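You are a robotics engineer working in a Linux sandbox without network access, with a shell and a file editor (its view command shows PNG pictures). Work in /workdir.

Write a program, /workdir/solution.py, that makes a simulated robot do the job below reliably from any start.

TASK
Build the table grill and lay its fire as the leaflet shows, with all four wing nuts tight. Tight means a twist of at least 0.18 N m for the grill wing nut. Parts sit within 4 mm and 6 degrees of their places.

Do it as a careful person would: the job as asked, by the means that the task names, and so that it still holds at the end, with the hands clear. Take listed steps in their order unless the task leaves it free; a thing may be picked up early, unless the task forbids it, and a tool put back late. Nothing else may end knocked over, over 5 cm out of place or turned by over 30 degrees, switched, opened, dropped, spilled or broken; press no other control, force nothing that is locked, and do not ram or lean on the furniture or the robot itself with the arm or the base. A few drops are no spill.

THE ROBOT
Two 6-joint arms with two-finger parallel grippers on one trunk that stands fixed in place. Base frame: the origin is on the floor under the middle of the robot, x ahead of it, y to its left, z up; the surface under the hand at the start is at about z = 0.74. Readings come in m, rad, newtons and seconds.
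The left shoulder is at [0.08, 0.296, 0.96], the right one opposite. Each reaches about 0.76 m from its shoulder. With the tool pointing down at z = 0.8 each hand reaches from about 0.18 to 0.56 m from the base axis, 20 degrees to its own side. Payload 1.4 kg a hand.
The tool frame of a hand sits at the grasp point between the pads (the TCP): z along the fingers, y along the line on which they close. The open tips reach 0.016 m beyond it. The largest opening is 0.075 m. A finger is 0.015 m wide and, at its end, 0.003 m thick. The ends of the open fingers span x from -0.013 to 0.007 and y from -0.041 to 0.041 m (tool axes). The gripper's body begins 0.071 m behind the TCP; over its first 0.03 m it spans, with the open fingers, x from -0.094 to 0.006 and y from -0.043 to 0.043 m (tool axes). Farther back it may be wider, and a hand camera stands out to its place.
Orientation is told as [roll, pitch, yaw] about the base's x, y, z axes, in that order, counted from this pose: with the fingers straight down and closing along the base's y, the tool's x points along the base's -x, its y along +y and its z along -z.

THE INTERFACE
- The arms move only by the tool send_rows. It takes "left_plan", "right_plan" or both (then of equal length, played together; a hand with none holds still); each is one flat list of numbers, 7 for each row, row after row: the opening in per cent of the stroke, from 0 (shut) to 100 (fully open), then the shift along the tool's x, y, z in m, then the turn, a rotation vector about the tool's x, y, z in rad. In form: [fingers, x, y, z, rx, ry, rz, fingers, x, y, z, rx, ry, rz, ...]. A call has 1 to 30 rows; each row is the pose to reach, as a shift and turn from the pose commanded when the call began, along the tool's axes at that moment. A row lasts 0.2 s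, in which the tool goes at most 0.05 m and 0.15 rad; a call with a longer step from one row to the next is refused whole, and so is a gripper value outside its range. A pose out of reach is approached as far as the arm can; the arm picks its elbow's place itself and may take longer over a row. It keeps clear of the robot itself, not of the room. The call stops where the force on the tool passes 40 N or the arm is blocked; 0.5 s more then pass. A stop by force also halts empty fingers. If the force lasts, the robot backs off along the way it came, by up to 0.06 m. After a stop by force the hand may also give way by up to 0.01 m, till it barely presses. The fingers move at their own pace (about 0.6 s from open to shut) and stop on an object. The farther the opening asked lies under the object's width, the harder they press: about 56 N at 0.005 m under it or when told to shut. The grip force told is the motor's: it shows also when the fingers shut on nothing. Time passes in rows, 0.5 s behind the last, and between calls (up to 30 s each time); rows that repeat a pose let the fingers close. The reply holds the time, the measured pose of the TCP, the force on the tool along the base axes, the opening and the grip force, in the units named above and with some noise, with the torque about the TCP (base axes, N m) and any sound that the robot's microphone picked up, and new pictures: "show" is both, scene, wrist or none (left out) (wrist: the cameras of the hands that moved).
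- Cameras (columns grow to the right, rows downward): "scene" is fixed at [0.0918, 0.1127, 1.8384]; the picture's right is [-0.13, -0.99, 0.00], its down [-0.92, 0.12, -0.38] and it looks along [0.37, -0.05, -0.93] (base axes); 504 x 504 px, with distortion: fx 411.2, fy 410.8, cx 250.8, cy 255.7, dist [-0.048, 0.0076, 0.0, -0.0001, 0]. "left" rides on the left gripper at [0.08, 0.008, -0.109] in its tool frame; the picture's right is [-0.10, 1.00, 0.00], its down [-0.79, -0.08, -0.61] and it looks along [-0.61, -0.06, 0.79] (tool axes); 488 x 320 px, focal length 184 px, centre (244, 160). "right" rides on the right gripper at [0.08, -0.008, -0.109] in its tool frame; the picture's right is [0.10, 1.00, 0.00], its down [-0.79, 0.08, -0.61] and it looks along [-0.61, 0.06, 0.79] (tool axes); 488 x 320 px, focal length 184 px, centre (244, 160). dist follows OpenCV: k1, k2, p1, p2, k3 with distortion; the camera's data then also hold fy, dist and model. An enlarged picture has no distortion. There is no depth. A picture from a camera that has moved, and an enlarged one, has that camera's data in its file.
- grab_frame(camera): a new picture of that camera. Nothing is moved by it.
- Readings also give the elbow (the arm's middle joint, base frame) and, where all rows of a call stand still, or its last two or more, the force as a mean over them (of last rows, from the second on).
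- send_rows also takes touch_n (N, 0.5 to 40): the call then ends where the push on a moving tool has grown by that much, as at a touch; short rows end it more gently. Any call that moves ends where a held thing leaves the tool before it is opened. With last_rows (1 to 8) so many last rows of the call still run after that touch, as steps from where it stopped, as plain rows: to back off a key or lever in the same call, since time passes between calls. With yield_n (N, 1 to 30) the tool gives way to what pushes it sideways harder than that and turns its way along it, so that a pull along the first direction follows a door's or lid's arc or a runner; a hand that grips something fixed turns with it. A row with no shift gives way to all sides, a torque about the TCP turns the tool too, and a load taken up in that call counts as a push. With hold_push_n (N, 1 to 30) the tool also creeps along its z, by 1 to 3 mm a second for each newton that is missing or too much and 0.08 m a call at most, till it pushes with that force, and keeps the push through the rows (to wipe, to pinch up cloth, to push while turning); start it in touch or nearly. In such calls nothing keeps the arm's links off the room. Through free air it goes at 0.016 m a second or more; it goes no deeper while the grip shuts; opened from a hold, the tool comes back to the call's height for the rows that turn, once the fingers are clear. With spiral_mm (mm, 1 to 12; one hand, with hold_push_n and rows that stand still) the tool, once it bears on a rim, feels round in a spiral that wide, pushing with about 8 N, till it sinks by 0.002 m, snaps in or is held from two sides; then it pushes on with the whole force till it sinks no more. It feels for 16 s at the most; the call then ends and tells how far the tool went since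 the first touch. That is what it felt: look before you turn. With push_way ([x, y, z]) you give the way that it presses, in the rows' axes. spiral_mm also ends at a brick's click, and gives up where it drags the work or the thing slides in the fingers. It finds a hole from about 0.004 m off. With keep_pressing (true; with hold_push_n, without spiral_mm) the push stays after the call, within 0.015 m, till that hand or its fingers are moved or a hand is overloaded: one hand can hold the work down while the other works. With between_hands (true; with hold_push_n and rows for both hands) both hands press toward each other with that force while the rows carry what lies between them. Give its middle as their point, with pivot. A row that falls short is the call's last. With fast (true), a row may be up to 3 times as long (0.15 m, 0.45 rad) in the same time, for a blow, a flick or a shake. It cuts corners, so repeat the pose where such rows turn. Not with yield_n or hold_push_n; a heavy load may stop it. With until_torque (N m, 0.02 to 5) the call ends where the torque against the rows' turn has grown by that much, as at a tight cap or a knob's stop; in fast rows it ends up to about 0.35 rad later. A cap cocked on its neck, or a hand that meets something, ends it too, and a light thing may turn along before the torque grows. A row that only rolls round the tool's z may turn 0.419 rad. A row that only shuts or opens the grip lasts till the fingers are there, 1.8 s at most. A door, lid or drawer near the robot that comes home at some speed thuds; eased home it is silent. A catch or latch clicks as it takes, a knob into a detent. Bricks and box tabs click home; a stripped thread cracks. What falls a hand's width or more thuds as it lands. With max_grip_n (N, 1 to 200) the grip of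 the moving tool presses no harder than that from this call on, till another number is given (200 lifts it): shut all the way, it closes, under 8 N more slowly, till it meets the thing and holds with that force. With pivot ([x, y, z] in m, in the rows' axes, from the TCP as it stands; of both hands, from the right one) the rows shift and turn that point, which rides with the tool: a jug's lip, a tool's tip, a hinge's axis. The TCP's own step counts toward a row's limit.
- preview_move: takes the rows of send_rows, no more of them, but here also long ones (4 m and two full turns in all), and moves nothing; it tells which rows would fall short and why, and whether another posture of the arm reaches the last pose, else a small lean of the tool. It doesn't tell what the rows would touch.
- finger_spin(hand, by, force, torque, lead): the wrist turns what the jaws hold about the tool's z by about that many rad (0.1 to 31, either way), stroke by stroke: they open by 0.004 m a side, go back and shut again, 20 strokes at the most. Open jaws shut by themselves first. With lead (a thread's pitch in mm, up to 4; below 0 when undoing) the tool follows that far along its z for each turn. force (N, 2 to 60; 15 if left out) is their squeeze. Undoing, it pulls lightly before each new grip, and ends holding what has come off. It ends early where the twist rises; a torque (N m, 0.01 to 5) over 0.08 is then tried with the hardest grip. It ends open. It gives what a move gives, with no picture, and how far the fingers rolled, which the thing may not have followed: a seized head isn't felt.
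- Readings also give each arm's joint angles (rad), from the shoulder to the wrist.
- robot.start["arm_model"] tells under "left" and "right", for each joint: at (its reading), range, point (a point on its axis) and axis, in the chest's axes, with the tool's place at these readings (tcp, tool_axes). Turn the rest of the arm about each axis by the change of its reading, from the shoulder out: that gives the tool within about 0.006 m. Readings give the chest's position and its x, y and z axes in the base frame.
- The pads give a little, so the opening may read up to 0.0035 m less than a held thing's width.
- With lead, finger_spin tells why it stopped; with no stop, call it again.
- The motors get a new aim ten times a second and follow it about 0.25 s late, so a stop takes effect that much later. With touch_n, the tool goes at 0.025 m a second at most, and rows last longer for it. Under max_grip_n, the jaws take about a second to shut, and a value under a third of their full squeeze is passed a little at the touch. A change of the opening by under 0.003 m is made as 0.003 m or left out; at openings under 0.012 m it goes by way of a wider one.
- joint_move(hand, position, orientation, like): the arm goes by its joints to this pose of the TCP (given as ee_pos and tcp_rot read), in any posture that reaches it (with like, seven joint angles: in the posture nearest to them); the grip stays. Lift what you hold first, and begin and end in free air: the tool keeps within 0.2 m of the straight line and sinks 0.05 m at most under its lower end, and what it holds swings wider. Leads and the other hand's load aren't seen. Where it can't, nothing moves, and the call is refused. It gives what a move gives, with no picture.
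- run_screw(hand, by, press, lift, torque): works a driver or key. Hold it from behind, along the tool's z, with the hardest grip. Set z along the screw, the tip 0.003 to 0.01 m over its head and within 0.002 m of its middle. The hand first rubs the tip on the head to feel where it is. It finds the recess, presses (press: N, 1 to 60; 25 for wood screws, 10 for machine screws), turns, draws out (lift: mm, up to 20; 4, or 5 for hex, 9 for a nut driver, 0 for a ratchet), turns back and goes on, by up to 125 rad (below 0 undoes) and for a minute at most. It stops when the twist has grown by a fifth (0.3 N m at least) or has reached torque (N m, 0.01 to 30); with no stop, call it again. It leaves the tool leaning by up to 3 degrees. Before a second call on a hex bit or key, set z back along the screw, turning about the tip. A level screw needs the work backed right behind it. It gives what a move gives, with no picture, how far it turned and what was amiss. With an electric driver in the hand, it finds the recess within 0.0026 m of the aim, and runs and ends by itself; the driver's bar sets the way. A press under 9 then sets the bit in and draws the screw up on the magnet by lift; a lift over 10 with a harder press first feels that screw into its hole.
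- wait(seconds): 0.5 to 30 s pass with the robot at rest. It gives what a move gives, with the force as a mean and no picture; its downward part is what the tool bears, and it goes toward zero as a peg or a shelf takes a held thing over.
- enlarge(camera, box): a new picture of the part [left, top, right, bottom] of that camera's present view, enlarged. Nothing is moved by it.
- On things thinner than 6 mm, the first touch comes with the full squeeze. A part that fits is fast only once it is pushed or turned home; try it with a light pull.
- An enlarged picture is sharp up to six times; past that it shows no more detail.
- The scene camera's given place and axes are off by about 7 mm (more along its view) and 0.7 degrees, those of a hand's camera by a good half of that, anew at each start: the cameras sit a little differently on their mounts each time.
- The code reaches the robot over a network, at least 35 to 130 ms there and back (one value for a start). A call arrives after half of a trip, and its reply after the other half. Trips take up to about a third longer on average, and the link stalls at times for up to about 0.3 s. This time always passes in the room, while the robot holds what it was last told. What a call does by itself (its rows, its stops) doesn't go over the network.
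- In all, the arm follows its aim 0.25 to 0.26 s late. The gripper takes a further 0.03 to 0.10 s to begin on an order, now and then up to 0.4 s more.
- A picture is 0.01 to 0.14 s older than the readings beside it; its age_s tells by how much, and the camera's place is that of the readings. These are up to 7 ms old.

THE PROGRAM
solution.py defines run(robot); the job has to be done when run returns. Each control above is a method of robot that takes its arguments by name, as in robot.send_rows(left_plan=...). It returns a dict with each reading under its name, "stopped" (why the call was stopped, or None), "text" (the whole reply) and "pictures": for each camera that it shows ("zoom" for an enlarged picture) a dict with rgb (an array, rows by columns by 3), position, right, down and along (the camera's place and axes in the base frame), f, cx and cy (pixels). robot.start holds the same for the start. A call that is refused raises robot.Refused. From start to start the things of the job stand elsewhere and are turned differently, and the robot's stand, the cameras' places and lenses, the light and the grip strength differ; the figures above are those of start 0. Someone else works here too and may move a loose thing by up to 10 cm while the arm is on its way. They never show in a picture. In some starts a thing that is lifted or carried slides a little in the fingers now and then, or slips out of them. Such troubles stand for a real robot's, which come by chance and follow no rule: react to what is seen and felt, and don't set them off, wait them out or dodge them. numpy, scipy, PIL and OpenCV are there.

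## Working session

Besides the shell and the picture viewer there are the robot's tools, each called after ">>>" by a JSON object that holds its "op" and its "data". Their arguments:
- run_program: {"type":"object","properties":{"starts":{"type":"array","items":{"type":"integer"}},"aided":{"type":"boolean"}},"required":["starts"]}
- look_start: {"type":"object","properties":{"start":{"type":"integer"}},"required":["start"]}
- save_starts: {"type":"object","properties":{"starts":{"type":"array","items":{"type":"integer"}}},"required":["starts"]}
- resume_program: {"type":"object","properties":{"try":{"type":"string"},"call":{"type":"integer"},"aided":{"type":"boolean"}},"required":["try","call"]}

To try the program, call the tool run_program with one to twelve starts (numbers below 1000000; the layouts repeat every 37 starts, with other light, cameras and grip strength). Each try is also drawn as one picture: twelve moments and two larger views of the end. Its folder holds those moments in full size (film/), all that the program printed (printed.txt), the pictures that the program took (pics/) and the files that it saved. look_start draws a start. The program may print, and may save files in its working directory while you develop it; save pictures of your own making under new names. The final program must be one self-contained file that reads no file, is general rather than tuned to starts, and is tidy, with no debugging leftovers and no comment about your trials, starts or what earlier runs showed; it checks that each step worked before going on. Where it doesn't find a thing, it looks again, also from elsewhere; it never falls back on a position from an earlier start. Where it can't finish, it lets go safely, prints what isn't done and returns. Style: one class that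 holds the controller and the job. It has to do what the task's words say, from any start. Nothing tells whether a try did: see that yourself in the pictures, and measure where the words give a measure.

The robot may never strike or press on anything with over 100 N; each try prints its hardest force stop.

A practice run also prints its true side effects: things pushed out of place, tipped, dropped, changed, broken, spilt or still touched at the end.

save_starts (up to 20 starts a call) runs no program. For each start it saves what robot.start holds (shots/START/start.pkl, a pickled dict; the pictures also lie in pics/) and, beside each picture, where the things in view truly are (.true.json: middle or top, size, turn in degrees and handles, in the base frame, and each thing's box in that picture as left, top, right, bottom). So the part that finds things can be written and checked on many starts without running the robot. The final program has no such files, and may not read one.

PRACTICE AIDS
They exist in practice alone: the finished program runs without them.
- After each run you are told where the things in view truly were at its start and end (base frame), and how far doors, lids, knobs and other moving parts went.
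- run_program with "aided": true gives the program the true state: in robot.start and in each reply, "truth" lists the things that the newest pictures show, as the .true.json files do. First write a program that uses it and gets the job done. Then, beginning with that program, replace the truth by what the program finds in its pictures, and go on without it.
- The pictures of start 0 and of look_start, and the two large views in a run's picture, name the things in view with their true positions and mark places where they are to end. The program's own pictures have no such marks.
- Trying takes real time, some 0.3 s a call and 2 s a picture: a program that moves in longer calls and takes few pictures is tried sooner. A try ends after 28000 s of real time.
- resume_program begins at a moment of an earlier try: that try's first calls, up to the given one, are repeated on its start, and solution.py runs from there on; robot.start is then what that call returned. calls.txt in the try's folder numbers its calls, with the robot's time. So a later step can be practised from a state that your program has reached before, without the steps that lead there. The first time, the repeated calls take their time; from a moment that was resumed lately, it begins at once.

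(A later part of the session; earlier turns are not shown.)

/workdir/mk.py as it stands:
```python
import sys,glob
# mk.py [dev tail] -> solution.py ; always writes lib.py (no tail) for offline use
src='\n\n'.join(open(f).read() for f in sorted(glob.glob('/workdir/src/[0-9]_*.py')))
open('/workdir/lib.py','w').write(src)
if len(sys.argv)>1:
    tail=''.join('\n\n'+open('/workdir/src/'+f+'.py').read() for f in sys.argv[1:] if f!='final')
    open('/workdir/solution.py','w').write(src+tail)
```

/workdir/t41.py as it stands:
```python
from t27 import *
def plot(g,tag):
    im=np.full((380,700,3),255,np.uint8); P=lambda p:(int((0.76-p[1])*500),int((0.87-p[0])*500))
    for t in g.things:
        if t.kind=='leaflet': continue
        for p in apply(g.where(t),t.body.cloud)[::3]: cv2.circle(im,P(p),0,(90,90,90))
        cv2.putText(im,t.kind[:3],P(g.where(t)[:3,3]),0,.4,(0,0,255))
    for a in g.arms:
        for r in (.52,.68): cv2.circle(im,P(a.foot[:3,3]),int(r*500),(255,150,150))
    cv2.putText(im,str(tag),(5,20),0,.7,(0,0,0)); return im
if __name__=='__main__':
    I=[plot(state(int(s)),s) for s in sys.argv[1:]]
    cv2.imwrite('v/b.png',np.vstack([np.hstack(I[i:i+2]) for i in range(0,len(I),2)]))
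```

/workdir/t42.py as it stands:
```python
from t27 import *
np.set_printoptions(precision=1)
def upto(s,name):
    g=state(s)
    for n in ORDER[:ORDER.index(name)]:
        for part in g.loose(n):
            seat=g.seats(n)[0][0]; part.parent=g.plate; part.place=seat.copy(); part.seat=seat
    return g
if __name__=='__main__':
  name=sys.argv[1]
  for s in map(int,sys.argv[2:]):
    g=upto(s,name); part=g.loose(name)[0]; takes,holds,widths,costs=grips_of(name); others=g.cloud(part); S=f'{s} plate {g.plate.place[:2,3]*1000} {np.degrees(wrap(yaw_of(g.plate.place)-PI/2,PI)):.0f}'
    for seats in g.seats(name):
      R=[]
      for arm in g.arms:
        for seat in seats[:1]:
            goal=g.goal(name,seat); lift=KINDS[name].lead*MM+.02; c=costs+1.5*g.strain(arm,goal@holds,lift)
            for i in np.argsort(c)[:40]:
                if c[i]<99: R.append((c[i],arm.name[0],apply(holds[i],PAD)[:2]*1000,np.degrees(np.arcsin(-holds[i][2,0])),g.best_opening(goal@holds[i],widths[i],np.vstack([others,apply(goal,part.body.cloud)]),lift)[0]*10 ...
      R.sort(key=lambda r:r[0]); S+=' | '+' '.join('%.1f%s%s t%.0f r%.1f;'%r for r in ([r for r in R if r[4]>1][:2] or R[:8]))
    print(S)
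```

```bash
cd /workdir; python3 mk.py; (timeout 550 python3 t27.py 0 1 2 3 4 5 6 7 8 9 10 11 12 > /tmp/a.txt 2>&1 &) ; timeout 550 python3 t27.py 13 14 15 16 17 18 19 20 21 22 23 24 > /tmp/b.txt 2>&1; sleep 5; cat /tmp/a.txt /tmp/b.txt | sed 's/@\[[^]]*\]//g' | cut -c1-330
```

```text
0: pan 0 leg R1 1 2 2 R3 0 bow 1 han 1 1 nut 3 1 1 1 gra 4 log 2 1 R0 0 lig 1 R0 0 rac 1 shi 8L1 x12 t-30 44s
1: pan 0 leg 0 0 0 0 bow 0 han 1 R1 1 nut 1 1 1 1 gra R3^ 2 log 2 R1 1 R1 1 lig 0 0 rac 0 shi 1 x0 t-7 26s
2: pan 0 leg 2 1 2 2 bow 1 han 2 1 nut 2 1 1 1 gra R4 2 log R1 1 R1 0 R2 0 lig 0 R0 0 rac 1 shi 5 x20 t-37 38s
3: pan 0 leg 0 0 0 1 bow 0 han R2 1 4L1 nut 1 1 1 [228. 238.] D[20.  0.]29 p2 1 gra 2 log 2 0 R1 0 lig 0 1 rac 0 shi 3 x-20 t23 31s
4: pan 0 leg 0 0 0 0 bow R2 0 han 1 6L3 nut 1 1 1 1 gra R3^ 2 log 2 1 R1 0 lig 0 R0 0 rac 0 shi 1 x0 t-15 23s
5: pan 0 leg 0 0 0 0 bow 0 han NONE[184.  93.] NONE[ 194. -103.] nut 1 1 1 ? gra R3 2 log 1 0 2 lig 0 0 rac 0 shi 0 x0 t8 78s
6: pan 0 leg R4 2 R4 0 R4 0 R6 0 bow [714. 438.]c9 D[-74. -31.]23 p4 R3 0 han 3 1 nut 4 2 1 1 gra R3 2 log R0 2 R0 1 [ 669. -333.] D[-80.   0.]34 p3 R1 0 lig 1 R0 0 rac R0 0 shi 16L3 x24 t-30 71s
7: pan 0 leg R2 0 R4 0 R4 0 R6 0 bow R1 0 han 1 1 nut 2 2 1 1 gra [ 693. -326.] D[-74.  31.]17 p3 R4^ 2 log 0 0 1 lig 0 0 rac 0 shi 5 x20 t-37 40s
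8: pan 0 leg 4 R4 1 R6 0 R9 0 bow 0 han 2 R1 1 nut 3 1 1 1 gra R6^ 2 log R0 1 R1 0 R0 0 lig R0 1 R0 0 rac 1 shi 19L3 x-12 t45 61s
13: pan 0 leg 1 1 2 2 bow 0 han 1 1 nut 2 1 1 1 gra R3 2 log R0 2 R0 0 R3 0 lig 0 0 rac 0 shi 5 x20 t-37 26s
14: pan 0 leg 0 0 0 0 bow R2 0 han 1 2 nut 1 [209. 271.] D[ 42. -42.]11 p5 1 ? ? gra R7^ 2 log 1 2 R0 0 lig 0 R0 0 rac 0 shi 0 x0 t-7 27s
15: pan 0 leg R2 0 2 R3 0 R4 0 bow 1L1 han 1 1 nut R1 2 1 1 1 gra 3 log 1 0 R6 0 lig 1 1 rac 0 shi 5 x0 t-37 63s
16: pan 0 leg 2 2 2 R3 0 bow R4 0 han 1 1 nut 2 1 1 1 gra [ 674. -275.] D[-80.   0.]11 p2 R4^ 2 log 1 0 R5 0 lig R0 0 R0 0 rac 0 shi 6 x20 t-45 32s
17: pan 0 leg R4 0 R4 0 R4 0 R4 0 bow [753. 560.] D[-74. -31.]34 p6 8L2 han 1 1 nut 2 1 1 1 gra [ 790. -172.] D[-80.   0.]57 p10 [ 710. -172.] D[-74. -31.]34 p6 R4 2 log R0 0 R0 0 R0 0 lig 0 R0 0 rac R0 0 shi 12L3 x0 t-22 41s
18: pan 0 leg 0 0 0 0 bow 2L1 han 1 R1 1 nut 1 1 1 1 gra R5^ 2 log R0 1 R4 0 [725. -84.] D[-74. -31.]52 p5 R6 0 lig 2 R0 0 rac 1 shi 1 x0 t-7 33s
19: pan 0 leg 0 0 0 0 bow 0 han 1 R2 1 nut 1 1 1 2 gra R6^ 2 log R0 1 R0 0 R0 0 lig 0 R0 0 rac 0 shi 1 x0 t-7 34s
20: pan 0 leg 1 1 1 1 bow 1 han 1 R2 1 nut R1 1 2 1 1 gra 2 log 1 0 R6 0 lig 0 2 rac 0 shi 1 x0 t15 50s
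21: pan 0 leg 1 1 2 2 bow R2 1 han 1 1 nut 1 1 1 1 gra R5 2 log R0 1 R0 0 R1 0 lig 0 R0 0 rac 1 shi 5 x20 t-37 21s
22: pan 0 leg 1 0 0 0 bow 0 han 1 1 nut 1 1 1 1 gra R4^ 2 log R1 1 R1 0 R1 0 lig 2 R0 0 rac 0 shi 1 x0 t-15 28s
23: pan 0 leg R0 0 0 0 1 bow 0 han R1 1 [500. -35.] D[ -8. -18.]6 p0 R1 1 nut 1 1 1 3 gra 2 log 1 R1 0 R3 0 lig 0 2 rac 0 shi 3 x-20 t23 42s
24: pan 0 leg 0 0 0 1 bow R1 0 han 1 1 nut 1 1 ? ? gra [ 676. -394.] D[-74. -31.]23 p2 R5^ 2 log 2 1 1 lig 2 0 rac 0 shi 4 x0 t30 16s
```

```bash
cd /workdir; cat src/3_vision.py
```

```text
# ---------------------------------------------------------------- fitting a model to a picture

PITCH = 0.5  # pixels between the samples across an edge
SEEN = 0.5  # the score from which a fit is believed
HIDDEN = 22  # with no more points of its edges in view, a poor fit tells nothing against a thing


def view_of(tiles):
    """One view from enlarged pictures of a camera that stood still, with its lens and its told pose."""
    f = max(tile["f"] for tile in tiles)
    boxes = np.array([(np.array([(0, 0), t["rgb"].shape[1::-1]]) - (t["cx"], t["cy"])) * f / t["f"] for t in tiles])
    corner = boxes[:, 0].min(0)
    size = (boxes[:, 1].max(0) - corner).round().astype(int)
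    rgb = np.full((size[1], size[0], 3), np.nan, np.float32)
    for tile, box in zip(tiles, boxes):
        scale = f / tile["f"]
        move = np.c_[np.eye(2) * scale, box[0] - corner + (scale - 1) / 2]
        part = cv2.warpAffine(np.float32(tile["rgb"]), move, size.tolist(), borderValue=(np.nan,) * 3)
        both = np.isfinite(rgb + part)[..., 0]
        gain = np.median((rgb[both] + 2) / (part[both] + 2), 0) if both.any() else 1  # each has its own exposure
        rgb = np.where(np.isnan(part), rgb, part * np.float32(gain))
    return Bag(rgb=cv2.GaussianBlur(np.nan_to_num(rgb), (0, 0), 0.7), f=f, size=size, centre=-corner - 0.5,
               told=told_pose(tiles[0]), faint=0.035)


def told_pose(picture):
    axes = Rotation.from_matrix(np.c_[picture["right"], picture["down"], picture["along"]])
    return pose(picture["position"], axes.as_matrix())


def halved(view):
    rgb = cv2.pyrDown(view.rgb)
    return Bag(rgb=rgb, f=view.f / 2, size=np.array(rgb.shape[1::-1]), centre=view.centre / 2, faint=view.faint)


def project(view, points):
    """Pixels of points given in the camera's frame."""
    return view.centre + view.f * points[..., :2] / np.maximum(points[..., 2:], 1e-4)


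def unscreened(points, screens):
    """Which points (camera frame) none of the screens, each (body, pose, margin), hides."""
    free = np.ones(len(points), bool)
    for body, place, margin in screens:
        back = inv(place)
        free[free] = ~hidden(body, back[:3, 3], apply(back, points[free]), margin)
    return free


def visible_edges(view, body, T, screens=(), gap=4.0):
    """Edge points of a body at T (camera frame) that show, about gap pixels apart."""
    towards = inv(T)[:3, 3] - body.points
    front = [(towards * n).sum(1) > 0 for n in (body.first, body.second)]
    points = apply(T, body.points)
    pixels = project(view, points)
    run = project(view, points + body.tangent @ T[:3, :3].T * body.span[:, None]) - pixels
    keep = np.where(body.soft, front[0] != front[1], front[0] | front[1]) & (points[:, 2] > 0.02)
    index = np.flatnonzero(keep & ((pixels > 3) & (pixels < view.size - 4)).all(1))
    index = index[np.diff(np.cumsum(norm(run[index])) // gap, prepend=-1) > 0]
    return index[unscreened(points[index], [(body, T, -0.00015), *screens])]


def edge_profiles(view, points, tangent, T, reach):
    """Edge strength across each edge point, and the pixels it moves for a step of T."""
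    seen = apply(T, points)
    pixels = project(view, seen)
    along = project(view, seen + 1e-4 * tangent @ T[:3, :3].T) - pixels
    along /= norm(along)[:, None] + 1e-12
    across = along[:, ::-1] * (-1, 1)
    half = int(reach / PITCH) + 1
    offsets = np.arange(-half, half + 1) * PITCH
    colour = 0
    for shift in (-1.5, 0, 1.5):
        at = ((pixels + shift * along)[:, None] + offsets[:, None] * across[:, None]).astype(np.float32)
        colour = colour + cv2.remap(view.rgb, at, None, cv2.INTER_CUBIC, borderMode=cv2.BORDER_REPLICATE) / 3
    slope = (colour[:, 2:] - colour[:, :-2]) / (2 * PITCH)
    colour = cv2.blur(colour, (9, 1))[:, 1:-1] + 10
    level = norm(colour)
    shade = (slope * colour).sum(2) / level
    tint = np.maximum((slope ** 2).sum(2) - shade ** 2, 0)
    strength = np.sqrt(shade ** 2 + 9 * tint) / (cv2.dilate(level, np.ones((1, 13))) + 20)
    push = np.c_[across, -(across * seen[:, :2]).sum(1) / seen[:, 2]] * view.f / seen[:, 2:] @ T[:3, :3]
    return strength / view.faint, np.c_[push, np.cross(points, push)]


def peaks_of(strength):
    """Offsets (pixels) and merits (0 to 1) of the edges along each profile."""
    before, here, after = strength[:, :-2], strength[:, 1:-1], strength[:, 2:]
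    bend = np.minimum(before + after - 2 * here, -1e-9)
    offset = np.arange(here.shape[1]) - here.shape[1] // 2 + np.clip((before - after) / (2 * bend), -1, 1)
    return offset * PITCH, np.where((here >= before) & (here > after), here ** 2 / (here ** 2 + 1), 0)


def refine(peaks, slope, guess, widths):
    """Refine a step, in units of which 1 is likely, so that the edge points lie on edges."""
    offset, merit = peaks
    rows = np.arange(len(slope))
    for width in widths:
        fit = merit * np.exp(-0.5 * ((offset - (slope @ guess)[:, None]) / width) ** 2)
        best = fit.argmax(1)
        weight = fit[rows, best] * 0.15
        information = slope.T @ (slope * weight[:, None]) + np.eye(len(guess))
        guess = np.linalg.solve(information, slope.T @ (weight * offset[rows, best]))
    return guess, fit[rows, best], information


def coarse_step(view, points, tangent, T, spread):
    """Search the three ways in which the likely steps move the picture most."""
    pick = np.linspace(0, len(points) - 1, min(len(points), 260)).astype(int)
    points, tangent = points[pick], tangent[pick]
    slope = edge_profiles(view, points, tangent, T, 1)[1] @ spread
    _, sizes, ways = np.linalg.svd(slope / np.sqrt(len(slope)), full_matrices=False)
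    for _ in range(4):
        if np.prod(np.maximum(sizes[:3], 1)) > 300:
            view, sizes = halved(view), sizes / 2
    strength, slope = edge_profiles(view, points, tangent, T, min(4.5 * norm(sizes) + 4, 120))
    peaks, slope = peaks_of(strength), slope @ spread
    merit = cv2.GaussianBlur(cv2.dilate(peaks[1].astype(np.float32), np.ones((1, 5))), (0, 0), 2, sigmaY=1e-3)
    axes = [np.linspace(-3, 3, 2 * int(2.5 * s) + 1) if s > 0.4 else [0.0] for s in np.minimum(sizes[:3], 20)]
    grid = np.stack(np.meshgrid(*axes, indexing="ij"), -1).reshape(-1, 3)
    grid = (grid[norm(grid) <= 3.3] @ ways[:3]).astype(np.float32)
    scores = np.zeros(len(grid), np.float32)
    for row, move in zip(merit, (slope / PITCH).astype(np.float32)):
        scores += row.take((grid @ move + len(row) / 2).astype(np.int32), mode="clip")
    scores = scores / len(merit) - 0.004 * norm(grid) ** 2
    found = []
    for _ in range(min(8, len(grid))):
        guess = grid[scores.argmax()]
        scores[norm((grid - guess) @ ways.T * sizes) < 2.5] = -1
        guess, fit, _ = refine(peaks, slope, guess, (3, 2.5, 2, 2, 1.5, 1.5, 1.2, 1.2))
        found.append((fit.mean() - 0.004 * guess @ guess, guess))
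    return max(found, key=lambda pair: pair[0])[1]


def align(view, items, start, spread, screens=(), gap=4.0):
    """Move a frame (given in the camera's) till the edges of the items in it match the picture.

    Items are (body, pose in the frame); spread (6 x 6) maps unit normal numbers to likely steps of the frame.
    """
    T, moved = start, np.zeros(6)
    for widths in (None, (2.5, 2, 1.5, 1.5, 1.2, 1.2), (1.2, 1, 0.8, 0.8, 0.8)):
        points, tangent = [], []
        for i, (body, place) in enumerate(items):
            others = [(b, T @ p, -0.00015) for j, (b, p) in enumerate(items) if j != i]
            index = visible_edges(view, body, T @ place, [*others, *screens], gap)
            points.append(apply(place, body.points[index]))
            tangent.append(body.tangent[index] @ place[:3, :3].T)
        points, tangent = np.vstack(points), np.vstack(tangent)
        if len(points) < 12:
            return Bag(T=start, score=0.0, points=points[:0], fits=points[:0, 0], moved=moved * 0)
        if widths is None:
            moved = coarse_step(view, points, tangent, T, spread)
        else:
            strength, slope = edge_profiles(view, points, tangent, T, 7)
            (offset, merit), slope = peaks_of(strength), slope @ spread
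            moved, fits, information = refine((offset + (slope @ moved)[:, None], merit), slope, moved, widths)
        T = start @ step(spread @ moved)
    return Bag(T=T, score=float(fits.mean()), points=points, fits=fits, moved=moved, information=information)


# ---------------------------------------------------------------- finding things on the table

WORK_AREA = np.array([(0.13, -0.62), (0.84, 0.74)])
SWEEP = np.array([(0.6, -0.1), (0.6, -0.36), (0.42, -0.36), (0.25, -0.36), (0.25, -0.1), (0.42, -0.1),
                  (0.42, 0.18), (0.25, 0.18), (0.25, 0.46), (0.42, 0.46), (0.6, 0.46), (0.6, 0.18)])
LOOKALIKES = {"bowl": [flat(0, 0, 0, PI)], "leg stand": [flat(x, 0, 0) for x in (0.044, -0.044)],
              "leaflet": [flat(0, y, 0) for y in (0.045, -0.045, 0.09, -0.09)]}


def tint_of(rgb):
    level = np.log(np.maximum(rgb, 0) + 4)
    return np.stack([level[..., 0] - level[..., 1], level[..., 1] - level[..., 2], level[..., 1]], -1)


def layer(view, eye, picture, z, area, cell):
    """The picture as it falls on a level plane, with rows along x and columns along y."""
    lens = np.array([[view.f, 0, view.centre[0]], [0, view.f, view.centre[1]], [0, 0, 1]])
    plane = np.array([[0, cell, area[0, 0]], [cell, 0, area[0, 1]], [0, 0, z], [0, 0, 1]])
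    size = ((area[1] - area[0]) / cell).astype(int)[::-1]
    return cv2.warpPerspective(picture, lens @ inv(eye)[:3] @ plane, size.tolist(),
                               flags=cv2.INTER_LINEAR | cv2.WARP_INVERSE_MAP, borderValue=(np.nan,) * 3)


def table_tint(view, eye, mask):
    """The usual tint of the wood that a view shows beside the masked pixels."""
    rgb = np.where(mask[..., None], np.nan, view.rgb)
    tints = tint_of(layer(view, eye, rgb, TABLE, np.array([(0.22, -0.5), (0.7, 0.6)]), 0.004))
    tints = tints[(tints[..., :2].min(2) > 0.05) & (tints[..., 0] < 0.6)]
    return np.median(tints, 0) if len(tints) else np.zeros(3)


def likeness(tints, colour):
    """How well tints, less that of the table, agree with a colour (0 to 1)."""
    return np.nan_to_num(np.exp(-0.5 * (((tints - colour[0]) / colour[1]) ** 2).sum(-1))).astype(np.float32)


def edge_field(tints):
    """Edges as complex numbers: the angle is twice that of the edge, the size up to 1."""
    tints = tints * np.float32((2, 2, 1))
    slope = cv2.Sobel(tints, -1, 0, 1, scale=0.125) + 1j * cv2.Sobel(tints, -1, 1, 0, scale=0.125)
    slope = np.nan_to_num(slope)
    square, power = -(slope ** 2).sum(2), (abs(slope) ** 2).sum(2)
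    real, imaginary, power = [cv2.GaussianBlur(m, (0, 0), 0.6) for m in (square.real, square.imag, power)]
    return ((real + 1j * imaginary) / (power + 0.06 ** 2)).astype(np.complex64)


def outline(view, points):
    return cv2.convexHull(project(view, points).clip(-1e4, 1e4).astype(np.int32))


def covered(view, screens):
    """The pixels that the screens cover, or that are blank."""
    mask = np.uint8(view.rgb.max(2) < 1)
    for body, place, _ in screens:
        for corners in body.solids:
            seen = apply(place, corners)
            front, back = seen[seen[:, 2] > 0.02], seen[seen[:, 2] <= 0.02, None]
            cuts = front + (back - front) * (front[:, 2:] - 0.02) / (front - back)[..., 2:]
            if len(front):
                cv2.fillConvexPoly(mask, outline(view, np.r_[front, cuts.reshape(-1, 3)]), 1)
    return cv2.dilate(mask, np.ones((5, 5))) > 0


def likely_spots(view, eye, name, rest, area, mask, wood, count):
    """Poses at which a kind of thing, lying in its rest pose on the table, agrees best with the view."""
    body = KINDS[name].looks
    radius = norm(apply(rest, body.box)[:, :2]).max()
    cell = max(0.002, radius / 45)
    above = Bag(f=1000.0, centre=np.zeros(2) + 500, size=np.zeros(2) + 1000)
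    index = visible_edges(above, body, pose((0, 0, 1), (PI, 0, 0)) @ rest, gap=2)
    index = index[abs(body.tangent[index] @ rest[2, :3]) < 0.3]
    index = np.random.default_rng(0).permutation(index)[:70]
    edges, tangent = apply(rest, body.points[index]), body.tangent[index] @ rest[:3, :3].T
    inner = apply(rest, body.inner[:24])
    bounds = area + np.array([[-1], [1]]) * (radius + 2 * cell)
    pixels = cell * view.f / norm(eye[:3, 3] - (*area.mean(0), TABLE))
    tints = tint_of(cv2.GaussianBlur(view.rgb, (0, 0), 0.35 * pixels)) - wood
    tints[mask] = np.nan
    levels = [(points[:, 2] / (2 * cell)).round().astype(int) for points in (edges, inner)]
    fields = {k: edge_field(layer(view, eye, tints, TABLE + 2 * cell * k, bounds, cell)) for k in set(levels[0])}
    alike = likeness(tints, KINDS[name].colour)
    colours = {k: np.nan_to_num(layer(view, eye, alike, TABLE + 2 * cell * k, bounds, cell)) for k in set(levels[1])}
    rows, columns = ((area[1] - area[0]) / cell).astype(int)

    def window(picture, point):
        i, j = ((point[:2] + area[0] - bounds[0]) / cell).round().astype(int)
        return picture[i:i + rows, j:j + columns]

    period = KINDS[name].period if rest[2, 2] > 0.99 else 2 * PI
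    yaws = np.linspace(-period / 2, period / 2, int(period * radius / (1.8 * cell)) + 1, endpoint=False)
    best, best_yaw = np.full((rows, columns), -1, np.float32), np.zeros((rows, columns), np.float32)
    for yaw in yaws[abs(yaws) < 0.6] if name == "leaflet" else yaws:
        turn = flat(0, 0, 0, yaw)
        phases = np.exp(-2j * (np.arctan2(tangent[:, 1], tangent[:, 0]) + yaw)).astype(np.complex64)
        edge = sum(window(fields[k], p) * phase for k, p, phase in zip(levels[0], apply(turn, edges), phases)).real
        colour = sum(window(colours[k], p) for k, p in zip(levels[1], apply(turn, inner)))
        score = edge / len(edges) * (0.25 + colour / len(inner))
        best_yaw[score > best] = yaw
        best = np.maximum(best, score)
    spots, near = [], int(max(0.008, radius / 6) / cell)
    for _ in range(count):
        i, j = np.unravel_index(best.argmax(), best.shape)
        if best[i, j] > 0.08:
            spots.append(flat(*(area[0] + cell * np.array((i, j))), TABLE, best_yaw[i, j]) @ rest)
        best[max(i - near, 0):i + near + 1, max(j - near, 0):j + near + 1] = -1
    return spots


def contrast(view, name, T, mask, wood):
    """How much more the colour of a kind shows on its outline at T (camera frame) than round it."""
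    this = KINDS[name]
    corners = outline(view, apply(T, np.vstack(this.looks.solids)))[:, 0].astype(float)
    rim = np.vstack([corners + (np.roll(corners, 1, 0) - corners) * share for share in (0.25, 0.5, 0.75)])
    outward = rim - corners.mean(0)
    rim += outward / (norm(outward)[:, None] + 1e-9) * (2 + 0.005 * view.f / T[2, 3])
    shares = []
    for pixels in (project(view, apply(T, this.looks.inner)), rim):
        u, v = pixels[((pixels >= 0) & (pixels < view.size - 1)).all(1)].round().astype(int).T
        alike = likeness(tint_of(view.rgb[v, u]) - wood, this.colour)[~mask[v, u]]
        shares.append(alike.sum() / max(len(alike), 0.7 * len(pixels)))
    return shares[0] - 0.7 * shares[1]


def exposure(view, name, T, screens):
    """Whether the view shows enough of a kind of thing at T (camera frame) to know it by (0 to 1)."""
    points = apply(T, KINDS[name].looks.inner)
    pixels = project(view, points)
    share = np.mean(((pixels > 0) & (pixels < view.size)).all(1) & unscreened(points, screens))
    return min(share / (0.45 if name == "leaflet" else 0.7), 1)


def recognise(view, eye, name, screens, area=WORK_AREA, rest=np.eye(4), count=6):
    """Merits and poses of the places where the view may show a kind of thing; screens are the known things."""
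    mask, found = covered(view, screens), []
    wood = table_tint(view, eye, mask)
    spots = likely_spots(view, eye, name, rest, area, mask, wood, count)
    if name in LOOKALIKES and rest[2, 2] > 0.99:
        spots = [spot @ other for spot in spots[:3] for other in (np.eye(4), *LOOKALIKES[name])]
    for spot in spots:
        spread = spread_of((4, 10 if name == "leaflet" else 4, 1.5), (5, 5, 50 if name == "plate" else 100))
        spread = carry(inv(rest)) @ np.diag(spread)
        fit = align(view, [(KINDS[name].looks, np.eye(4))], inv(eye) @ spot, spread, screens)
        found.append((fit.score * (0.5 + contrast(view, name, fit.T, mask, wood)), eye @ fit.T))
    return sorted(found, key=lambda pair: -pair[0])
```

```bash
cd /workdir; cat t45.py; tail -4 /tmp/a.txt | sed 's/@\[[^]]*\]//g' | cut -c1-330; timeout 400 python3 t45.py 5 14; timeout 100 python3 t41.py 5 14 3 4
```

```text
from t42 import *
np.set_printoptions(precision=0)
for s in map(int,sys.argv[1:]):
    g=upto(s,'leg'); S=f'{s}:'; t0=time.time()
    def take(plan): global S; S+=' take %s%s c%.1f'%(plan.part.kind,plan.part.place[:2,3]*1000,plan.cost); plan.arm.held=plan.part; plan.arm.plan=plan; plan.part.place=inv(plan.hold); plan.part.parent=plan.arm.tool
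    def set_down(arm,spot): global S; S+=' to%s'%(spot[:2,3]*1000); arm.held.parent=None; arm.held.place=spot; arm.held=None
    def drag(d): global S; S+=' drag %s%s%s p%.0f'%(d.part.kind,d.part.place[:2,3]*1000,d.shift[:2]*1000,d.press); d.part.place=pose(d.shift)@d.part.place
    g.take,g.set_down,g.drag=take,set_down,drag
    for k in range(8):
        try:
            if not g.make_room(): break
        except RuntimeError as e: S+=str(e); break
    print(S,'%.0fs'%(time.time()-t0),flush=True)
6: pan 0 leg R4 2 R4 0 R4 0 R6 0 bow [714. 438.]c9 D[-74. -31.]23 p4 R3 0 han 3 1 nut 4 2 1 1 gra R3 2 log R0 2 R0 1 [ 669. -333.] D[-80.   0.]34 p3 R1 0 lig 1 R0 0 rac R0 0 shi 16L3 x24 t-30 71s
7: pan 0 leg R2 0 R4 0 R4 0 R6 0 bow R1 0 han 1 1 nut 2 2 1 1 gra [ 693. -326.] D[-74.  31.]17 p3 R4^ 2 log 0 0 1 lig 0 0 rac 0 shi 5 x20 t-37 40s
8: pan 0 leg 4 R4 1 R6 0 R9 0 bow 0 han 2 R1 1 nut 3 1 1 1 gra R6^ 2 log R0 1 R1 0 R0 0 lig R0 1 R0 0 rac 1 shi 19L3 x-12 t45 61s
9: pan 0 leg 0 0 0 0 bow 0 han 2 6L2 nut 1 1 1 1 gra R4^ 2 log R0 0 R0 0 [606.  39.] D[9. 4.]17 p2 R8 0 lig 1 2 rac 0 shi 1 x0 t-7 24s
5: drag handle[184.  93.][ 46. -19.] p6 drag handle[ 194. -103.][ 31. -74.] p3 30s
14: drag nut[209. 271.][31. 74.] p3 11s
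```

View /workdir/v/b.png

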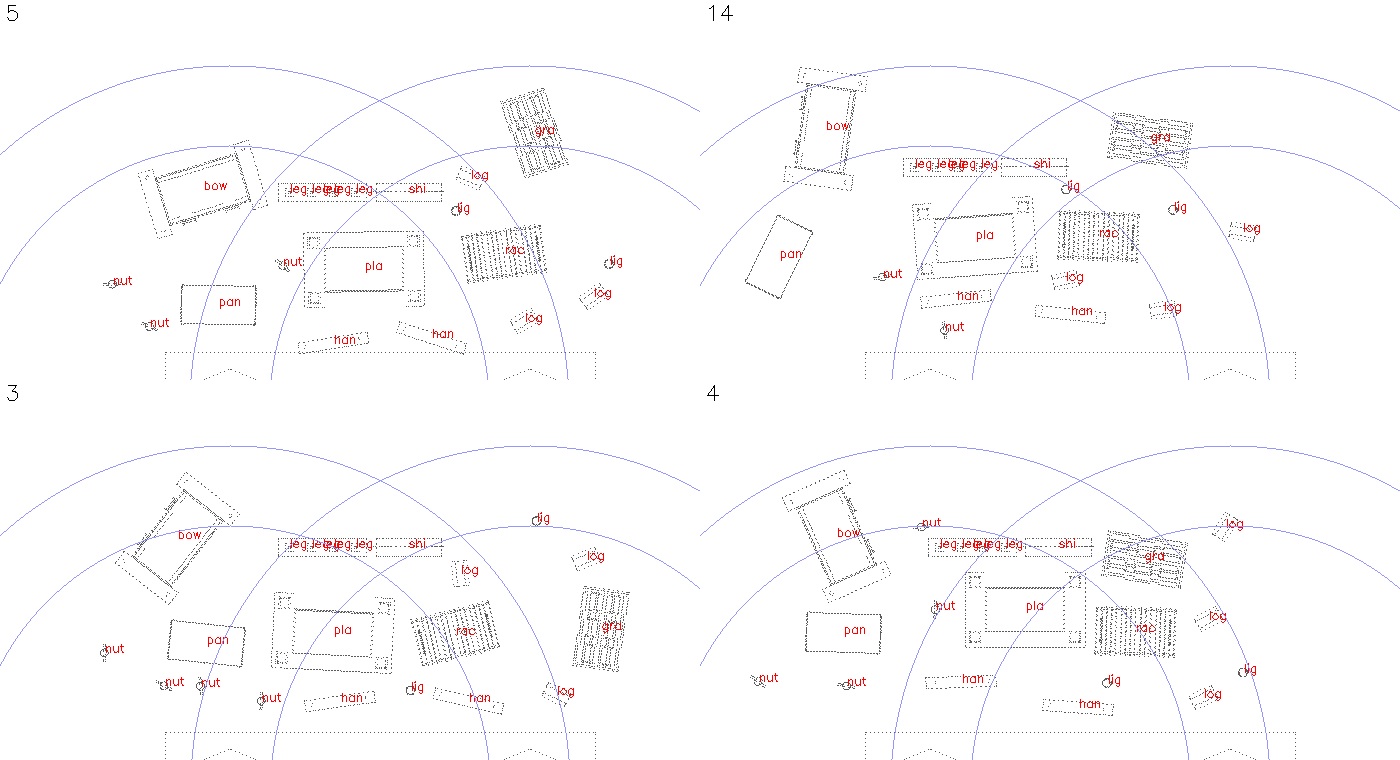

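```bash
cd /workdir; cat src/5_job.py
```

```text
# ---------------------------------------------------------------- the controller and the job

class GrillBuilder:
    """Keeps the estimate of robot and parts, moves the arms and carries out the leaflet's steps.

    A frame has a parent (none for the room), a place in it, and a slice of the filter's covariance.
    """

    def __init__(self, robot):
        self.robot = robot
        self.frames, self.things, self.cov = [], [], np.zeros((0, 0))
        self.plate, self.reply, self.drags = None, robot.start, 0
        self.sites, self.clues, self.phantoms, self.tried = [], [], [], []
        self.scene = self.add_frame("scene", None, told_pose(robot.start["pictures"]["scene"]), spread_of(7, 12))
        self.arms = [self.add_arm(name, side) for name, side in (("left", 1), ("right", -1))]
        self.add_thing("trunk", None, np.eye(4), spread_of(0.1, 0.1))

    # ------------------------------------------------------------ the estimate

    def add_frame(self, name, parent, place, spread, **more):
        first = len(self.cov)
        self.cov = block_diag(self.cov, np.diag(np.square(spread)))
        self.frames.append(Bag(at=slice(first, len(self.cov)), name=name, parent=parent, place=place, **more))
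        return self.frames[-1]

    def add_thing(self, name, parent, place, spread):
        self.things.append(self.add_frame(f"{name} {len(self.frames)}", parent, place, spread, kind=name,
                                          body=KINDS[name].body, seat=None, turned=0.0, tight=False))
        return self.things[-1]

    def add_arm(self, name, side):
        start = self.robot.start
        foot = pose(np.add(start["chest position"], start["arm_model"][name]["point"][0]))
        told = self.told_tool(start, name)
        mount = inv(told) @ told_pose(start["pictures"][name])
        q = joints_for(inv(foot) @ told)
        base = self.add_frame(f"{name} base", None, foot, spread_of(3, 10))
        joints = self.add_frame(f"{name} joints", base, None, JOINT_ERRORS.ravel(), q=q, errors=np.zeros((4, 6)))
        tool = self.add_frame(f"{name} tool", joints, np.eye(4), spread_of(5, 35))
        camera = self.add_frame(name, tool, mount, spread_of((3, 3, 6), 6))
        return Bag(name=name, side=side, foot=foot, mount=mount, base=base, joints=joints, tool=tool, camera=camera,
                   aim=None, bias=np.zeros(6), friction=FRICTION, opening=STROKE, width=start[f"{name}_grip_width"],
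                   held=None, plan=None, empty_bias=None, parked=False)

    @staticmethod
    def told_tool(reply, name):
        return pose(reply[f"{name}_ee_pos"], Rotation.from_euler("xyz", reply[f"{name}_tcp_rot"]).as_matrix()) @ DOWN

    def where(self, frame):
        """A frame's pose in the room."""
        if frame is None:
            return np.eye(4)
        if frame.place is None:
            return self.where(frame.parent) @ chain(frame.q + self.joint_error(frame))[0]
        return self.where(frame.parent) @ frame.place

    @staticmethod
    def joint_error(joints):
        return (joints.errors * error_weights(joints.q)).sum(0)

    def influence(self, frame):
        """How each of the filter's errors moves a frame, as a step of the room."""
        if frame is None:
            return np.zeros((6, len(self.cov)))
        moves = self.influence(frame.parent)
        if frame.place is None:
            _, points, axes = chain(frame.q + self.joint_error(frame))
            turns = carry(self.where(frame.parent)) @ np.c_[np.cross(points, axes), axes].T
            moves[:, frame.at] = np.hstack([turns * weights for weights in error_weights(frame.q)])
        else:
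            moves[:, frame.at] = carry(self.where(frame))
        return moves

    def correct(self, change):
        for frame in self.frames:
            if frame.place is None:
                frame.errors = frame.errors + change[frame.at].reshape(4, 6)
            else:
                frame.place = frame.place @ step(change[frame.at])

    def doubt(self, frame, spread, about=np.eye(4)):
        """Add uncertainty to a frame, given at a pose in its own axes."""
        moves = carry(about) * spread
        self.cov[frame.at, frame.at] += moves @ moves.T

    def put(self, frame, parent, place, spread, about=np.eye(4)):
        """Start the estimate of a frame anew."""
        frame.parent, frame.place = parent, place
        self.cov[frame.at] = self.cov[:, frame.at] = 0
        self.doubt(frame, spread, about)

    def note_posture(self, arm, told):
        """Take a new reading of the tool; the passing joint errors fade with the way that was gone."""
        joints = arm.joints
        q = joints_for(inv(arm.foot) @ told)
        if np.isnan(q).any():
            return
        keep = np.repeat(np.exp(-abs(q - joints.q).sum() / np.array([np.inf, np.inf, 1.0, 0.006])), 6)
        joints.q, joints.errors = q, joints.errors * keep.reshape(4, 6)
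        self.cov[joints.at] *= keep[:, None]
        self.cov[:, joints.at] *= keep
        self.cov[joints.at, joints.at] += np.diag(JOINT_ERRORS.ravel() ** 2 * (1 - keep ** 2))

    # ------------------------------------------------------------ seeing

    def picture(self, camera, box, zoom):
        """A view of a box of a camera's picture, pieced together from enlargements."""
        size = np.array(self.robot.start["pictures"][camera.name]["rgb"].shape[1::-1])
        low, high = np.clip(box, 0, size)
        tile = np.ceil(size / np.clip((size / np.maximum(high - low, 1)).min(), zoom, 5.9))
        spare = np.maximum(tile - (high - low), 0) / 2
        first, last = np.clip([low - spare, high + spare - tile], 0, size - tile)
        counts = np.ceil((last - first - 4).clip(0) / (tile - 6)).astype(int) + 1
        tiles = [self.robot.enlarge(camera=camera.name, box=[int(n) for n in (u, v, u + tile[0], v + tile[1])])
                 ["pictures"]["zoom"] for u in np.linspace(first[0], last[0], counts[0])
                 for v in np.linspace(first[1], last[1], counts[1])]
        view = view_of(tiles)
        view.camera = camera
        for arm in self.arms:
            if camera is arm.camera:
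                self.note_posture(arm, view.told @ inv(arm.mount))
        return view

    def picture_of(self, camera, points, margin=0.008, zoom=1.9):
        """A view that holds these points of the room as far as the camera sees them."""
        lens = self.robot.start["pictures"][camera.name]
        seen = apply(inv(self.where(camera)), points)
        pixels = project(Bag(f=lens["f"], centre=np.array([lens["cx"], lens["cy"]])), seen)
        border = margin * lens["f"] / max(seen[:, 2].mean(), 0.1) + 2
        low, high = pixels.min(0) - border, pixels.max(0) + border
        if camera is not self.scene:
            high[1] = min(high[1], 240)
        return self.picture(camera, (low, high), zoom)

    def screens(self, camera, without=()):
        """What may stand in a camera's way: the things and the hands."""
        back = inv(self.where(camera))
        found = [(thing.body, back @ self.where(thing), 0.0003) for thing in self.things if thing not in without]
        for arm in self.arms:
            tool = back @ self.where(arm.tool)
            if arm.tool not in without:
                found += [(body, tool @ place, 0.001) for body, place in zip(FINGERS, finger_places(arm.width))]
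                found.append((HOUSING if camera is arm.camera else PALM, tool, 0.002))
            if camera is not arm.camera and not arm.parked:
                _, points, axes = chain(arm.joints.q)
                for start, end in zip(points[1:3], points[2:4]):
                    along = (end - start) / norm(end - start)
                    limb = pose(start, np.c_[along, axes[1], np.cross(along, axes[1])])
                    found.append((LIMB, back @ arm.foot @ limb, 0))
        return found

    def group(self, thing):
        """A thing with all that rides on it."""
        return [thing] + [other for other in self.things if other.parent is thing]

    def fit(self, view, frame, items, screens):
        """Fit items to a view, within what the estimate allows for their frame."""
        eye, T = self.where(view.camera), self.where(frame)
        moves = carry(inv(T)) @ (self.influence(frame) - self.influence(view.camera))
        corners = np.vstack([apply(place, body.box) for body, place in items])
        ray = np.r_[corners.mean(0) - apply(inv(T), eye[:3, 3]), 0, 0, 0]
        size = norm(np.ptp(corners, axis=0))
        # The models are good to a tenth of a millimetre or two, which tells the more on the distance.
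        blur = 0.0002 + 0.0003 * norm(ray)
        noise = np.diag(np.r_[[blur] * 3, [blur / size] * 3] ** 2) + np.outer(ray, ray) * (blur / size) ** 2
        if frame in self.all("shield") and frame.parent is view.camera.parent:  # seen on edge
            noise += np.diag(spread_of((10, 0, 10), (0, 200, 0)) ** 2)
        spread = np.linalg.cholesky(moves @ self.cov @ moves.T + noise)
        fit = align(view, items, inv(eye) @ T, spread, screens)
        fit.gain = self.cov @ moves.T @ np.linalg.inv(spread).T
        fit.step = spread @ fit.moved
        return fit

    def measure(self, view, frame, items=None, least=SEEN, wide=False):
        """Update the estimate by a frame's fit in a view. Gives the fit; its score is under least if it failed.

        With wide, a doubtful fit is tried again as if the thing had shifted and the arm erred more than is usual.
        """
        members = [frame] if items else self.group(frame)
        items = items or [(part.body, np.eye(4) if part is frame else part.place) for part in members]
        screens = self.screens(view.camera, members)
        fit = self.fit(view, frame, items, screens)
        if wide and fit.score < 0.7:
            before = self.cov.copy()
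            self.unsettle(frame, view.camera)
            second = self.fit(view, frame, items, screens)
            if second.score > max(fit.score + 0.07, least) and len(second.points) > 0.6 * len(fit.points):
                fit = second
            else:
                self.cov = before
        # After a long step the fit is repeated, since the filter is linear only over short ones.
        if fit.score >= least and (norm(fit.step[:3]) > 0.004 or norm(fit.step[3:]) > 0.03):
            self.correct(fit.gain @ fit.moved)
            fit = self.fit(view, frame, items, self.screens(view.camera, members))
        if fit.score >= least:
            self.correct(fit.gain @ fit.moved)
            self.cov -= fit.gain @ (np.eye(6) - np.linalg.inv(fit.information)) @ fit.gain.T
        return fit

    def unsettle(self, thing, camera):
        """Allow for a thing's having slid in the fingers or on its support, and for an unusual error of the arm."""
        for arm in self.arms:
            if thing is arm.held:
                return self.doubt(thing, spread_of((3, 1, 3), (50, 100, 50)), inv(thing.place) @ pose(PAD))
        spread = spread_of(2, 50) if thing.parent else spread_of((3, 3, 0.2), (2, 2, 40))
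        self.doubt(thing, spread, pose(turn=self.where(thing)[:3, :3].T))
        for arm in self.arms:
            if camera is arm.camera:
                slow = arm.joints.at.start + np.arange(12, 18)
                self.cov[slow, slow] += 0.008 ** 2

    def corners(self, *things):
        return np.vstack([apply(self.where(thing), thing.body.box) for thing in things])

    def look(self, camera, thing, margin=0.008):
        """Picture a thing and measure it. Gives the fit."""
        return self.measure(self.picture_of(camera, self.corners(thing), margin), thing, wide=True)

    # ------------------------------------------------------------ moving

    def call(self, control, **arguments):
        reply = self.reply = getattr(self.robot, control)(**arguments)
        for arm in self.arms:
            self.note_posture(arm, self.told_tool(reply, arm.name))
            arm.width = reply[f"{arm.name}_grip_width"]
        for arm in self.arms:
            if arm.held and (arm.width < 0.0007 or "left the tool" in (reply["stopped"] or "")):
                arm.aim, part = None, arm.held
                self.forget(part)
                raise RuntimeError(f"the {part.kind} slipped out of the fingers")
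        return reply

    def posture(self, arm, tool):
        """The joint readings at which the tool truly has this pose, or these poses."""
        q = joints_for(inv(self.where(arm.base)) @ tool @ inv(arm.tool.place), 0.008)
        return q - self.joint_error(arm.joints)

    def tools_at(self, arm, postures):
        base, error = self.where(arm.base), self.joint_error(arm.joints)
        return np.array([base @ chain(q + error)[0] @ arm.tool.place for q in postures])

    def anchor(self, arm):
        """Give the arm its aim outright, since rows count from a command that may have drifted from it.

        After a stop, the aim is where the arm stands.
        """
        if arm.aim is None:
            arm.aim = np.clip(arm.joints.q + arm.bias, *LIMITS)
        T = arm.foot @ chain(arm.aim)[0] @ DOWN
        with suppress(self.robot.Refused):
            self.call("joint_move", hand=arm.name, position=T[:3, 3].tolist(),
                      orientation=Rotation.from_matrix(T[:3, :3]).as_euler("xyz").tolist())

    def send(self, arm, aims, **options):
        """Send one row for each of these aims of the joints. Gives the reason if the robot stopped them."""
        if arm.aim is None:
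            self.anchor(arm)
        scale = 3 if options.get("fast") else 1
        path, aims = [arm.aim], np.clip(aims, LIMITS[0] + 0.01, LIMITS[1] - 0.01)
        for aim, length in zip(aims, row_lengths([arm.aim, *aims], 0.047 * scale, 0.143 * scale)):
            path += list(np.linspace(path[-1], aim, int(length) + 2)[1:])
        for first in range(0, len(path) - 1, 30):
            start = inv(chain(path[first])[0])
            rows = [(100 * arm.opening / STROKE, *unstep(start @ chain(q)[0])) for q in path[first + 1:][:30]]
            reply = self.call("send_rows", **{f"{arm.name}_plan": np.ravel(rows).tolist()}, **options)
            if reply["stopped"] or "out of reach" in reply["text"]:
                arm.aim = None
                return reply["stopped"] or "out of reach"
        arm.aim = path[-1]
        return None

    def drive(self, arm, postures, speed=1.0, learn=0.3, force=(0, 0, 0), **options):
        """Follow a path of postures; each moving joint is aimed ahead by what its friction holds it back."""
        if arm.aim is None:
            self.anchor(arm)
        arm.parked = False
        start = trail = arm.joints.q
        aims, play = [], 0.0012
        for q in paced([start, *postures], speed):
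            trail = np.clip(trail, q - play, q + play)
            aims.append(q + arm.bias + arm.friction * (q - trail) / play + bearing(q, force))
        stopped = self.send(arm, aims, **options)
        if not stopped:
            miss = np.where(abs(q - start) > 0.01, q - arm.joints.q, 0).clip(-0.05 * learn, 0.05 * learn)
            arm.bias = np.clip(arm.bias + learn * miss, -0.06, 0.06)
            if not arm.held:
                arm.friction = np.clip(arm.friction + 0.1 * miss * (q - trail) / play, 0.4 * FRICTION, 2 * FRICTION)
        return stopped

    def straight(self, arm, tool, start=None):
        """Postures along the straight way of the tool to a pose."""
        start = self.where(arm.tool) if start is None else start
        way = unstep(inv(start) @ tool)
        count = int(max(norm(way[:3]) / 0.01, norm(way[3:]) / 0.08)) + 1
        return self.posture(arm, between(start, tool, np.arange(1, count + 1) / count))

    def move(self, arm, tool, speed=0.5, **options):
        """Move the tool straight to a pose."""
        postures = self.straight(arm, tool)
        if leeway(postures).min() < -0.01:
            raise RuntimeError(f"the {arm.name} arm cannot reach its aim")
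        return self.drive(arm, postures, speed, **options)

    def nudge(self, arm, tool, points, upward):
        """Bring points of the tool's frame to where that pose has them, by as few joints as pays."""
        _, pivots, axes = chain(arm.joints.q + self.joint_error(arm.joints))
        back = inv(self.where(arm.base))
        here = apply(back @ self.where(arm.tool), points)
        weights = np.array([1, 1, upward]) / np.sqrt(len(points))
        miss = ((apply(back @ tool, points) - here) * weights).ravel()
        levers = np.array([(np.cross(axis, here - pivot) * weights).ravel() for pivot, axis in zip(pivots, axes)]).T
        choices = []
        for joints in (np.arange(1, 64)[:, None] >> np.arange(6)) & 1:
            used = levers * joints
            change = np.linalg.solve(used.T @ used + 0.01 ** 2 * np.eye(6), used.T @ miss)
            choices.append((norm(miss - used @ change) ** 2 + ((used * LANDING) ** 2).sum() / 2, change))
        return self.drive(arm, [arm.joints.q + min(choices, key=lambda choice: choice[0])[1]])

    def miss(self, arm, tool, points=JAWS, upward=1.0):
        """How far points of the tool's frame are at most from where that pose has them."""
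        return norm((apply(tool, points) - apply(self.where(arm.tool), points)) * (1, 1, upward)).max()

    def settle(self, arm, tool, points, within, upward=1.0, tries=5):
        """Nudge till no point is farther than this from its place. Tells whether that was so from the first."""
        for done in range(tries):
            miss = self.miss(arm, tool, points, upward)
            if miss < within:
                return done == 0
            if done == 1 and miss > 0.003:
                self.anchor(arm)
            self.nudge(arm, tool, points, upward)
        return False

    def set_fingers(self, arm, opening, **options):
        arm.opening = float(np.clip(opening, 0, STROKE))
        if arm.aim is None:
            self.anchor(arm)
        return self.send(arm, [arm.aim], **options)

    def cloud(self, *without):
        """Points on the known things."""
        return np.vstack([apply(self.where(thing), thing.body.cloud) for thing in self.things if thing not in without])

    def hazards(self, arm):
        """Points that a travelling hand keeps clear of; it stays high while a tall thing is not yet found."""
        ceiling = np.mgrid[0.42:0.75:0.01, -0.3:0.5:0.01, 0.835:0.84:0.01].reshape(3, -1).T
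        found = self.all("leg stand") and self.all("shield stand")
        return self.cloud(arm.held) if found else np.r_[self.cloud(arm.held), ceiling]

    def lifted(self, arm, tool, level):
        """The tool raised to a level, and drawn toward the arm's foot if it cannot get there otherwise."""
        top = raised(tool, max(level - tool[2, 3], 0))
        inward = (arm.foot - tool)[:3, 3] * (1, 1, 0)
        for pull in np.arange(0, 0.16, 0.015):
            for lean in (0, 0.15, 0.3):
                turn = pose(turn=lean * np.cross(UP, inward) / norm(inward))
                near = pose(top[:3, 3] + pull * inward / norm(inward), (turn @ top)[:3, :3])
                if leeway(self.posture(arm, near)) > 0.02:
                    return near
        return tool

    def route(self, arm, goal, room=0.02):
        """The lowest way through free air to a posture."""
        ends = self.tools_at(arm, [arm.joints.q, goal])
        cloud = self.hazards(arm)
        load = arm.held and (arm.held.body, arm.held.place)
        width, routes = max(arm.width, arm.opening), []
        for level in (TABLE, *(ends[:, 2, 3].min() + np.arange(0.02, 0.2, 0.025))):
            tops = [self.lifted(arm, end, level) for end in ends]
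            path = [arm.joints.q, *self.straight(arm, tops[0], ends[0]), *self.straight(arm, tops[1], ends[1])[::-1]]
            path = np.array([*path, goal])
            path = fine(path[leeway(path) > -0.05], 0.05)
            tools = self.tools_at(arm, path)
            rooms = np.array([hand_clearance(tool, width, cloud, load, room) for tool in tools])
            away = [norm((tools - end)[:, :2, 3]) for end in ends]
            needs = np.minimum(min(rooms[0], 0.005) + 0.4 * away[0], min(rooms[-1], 0.005) + 0.4 * away[1])
            routes.append(((rooms - needs.clip(None, room)).min(), path))
            if routes[-1][0] > -0.002:
                break
        spare, path = max(routes, key=lambda route: route[0])
        if spare < -0.8 * room:
            raise RuntimeError(f"the {arm.name} arm has no free way")
        return path[1:]

    def travel(self, arm, tool):
        """Take the tool through free air to a pose, with the other arm out of the way."""
        self.park(*(other for other in self.arms if other is not arm))
        goal = self.posture(arm, tool)
        if leeway(goal) < -0.01:
            raise RuntimeError(f"the {arm.name} arm cannot reach its aim")
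        stopped = self.drive(arm, self.route(arm, goal))
        if stopped:
            raise RuntimeError(f"the {arm.name} arm was stopped on its way: {stopped}")
        self.anchor(arm)

    def park(self, *arms):
        """Swing arms aside, with their cameras turned to the table."""
        for arm in arms:
            if not arm.parked:
                aside = np.array([1.5 * arm.side, 0.2, 0.15, -0.35, -0.55 * arm.side, -1.9 * arm.side])
                arm.parked = not self.drive(arm, self.route(arm, aside))
```

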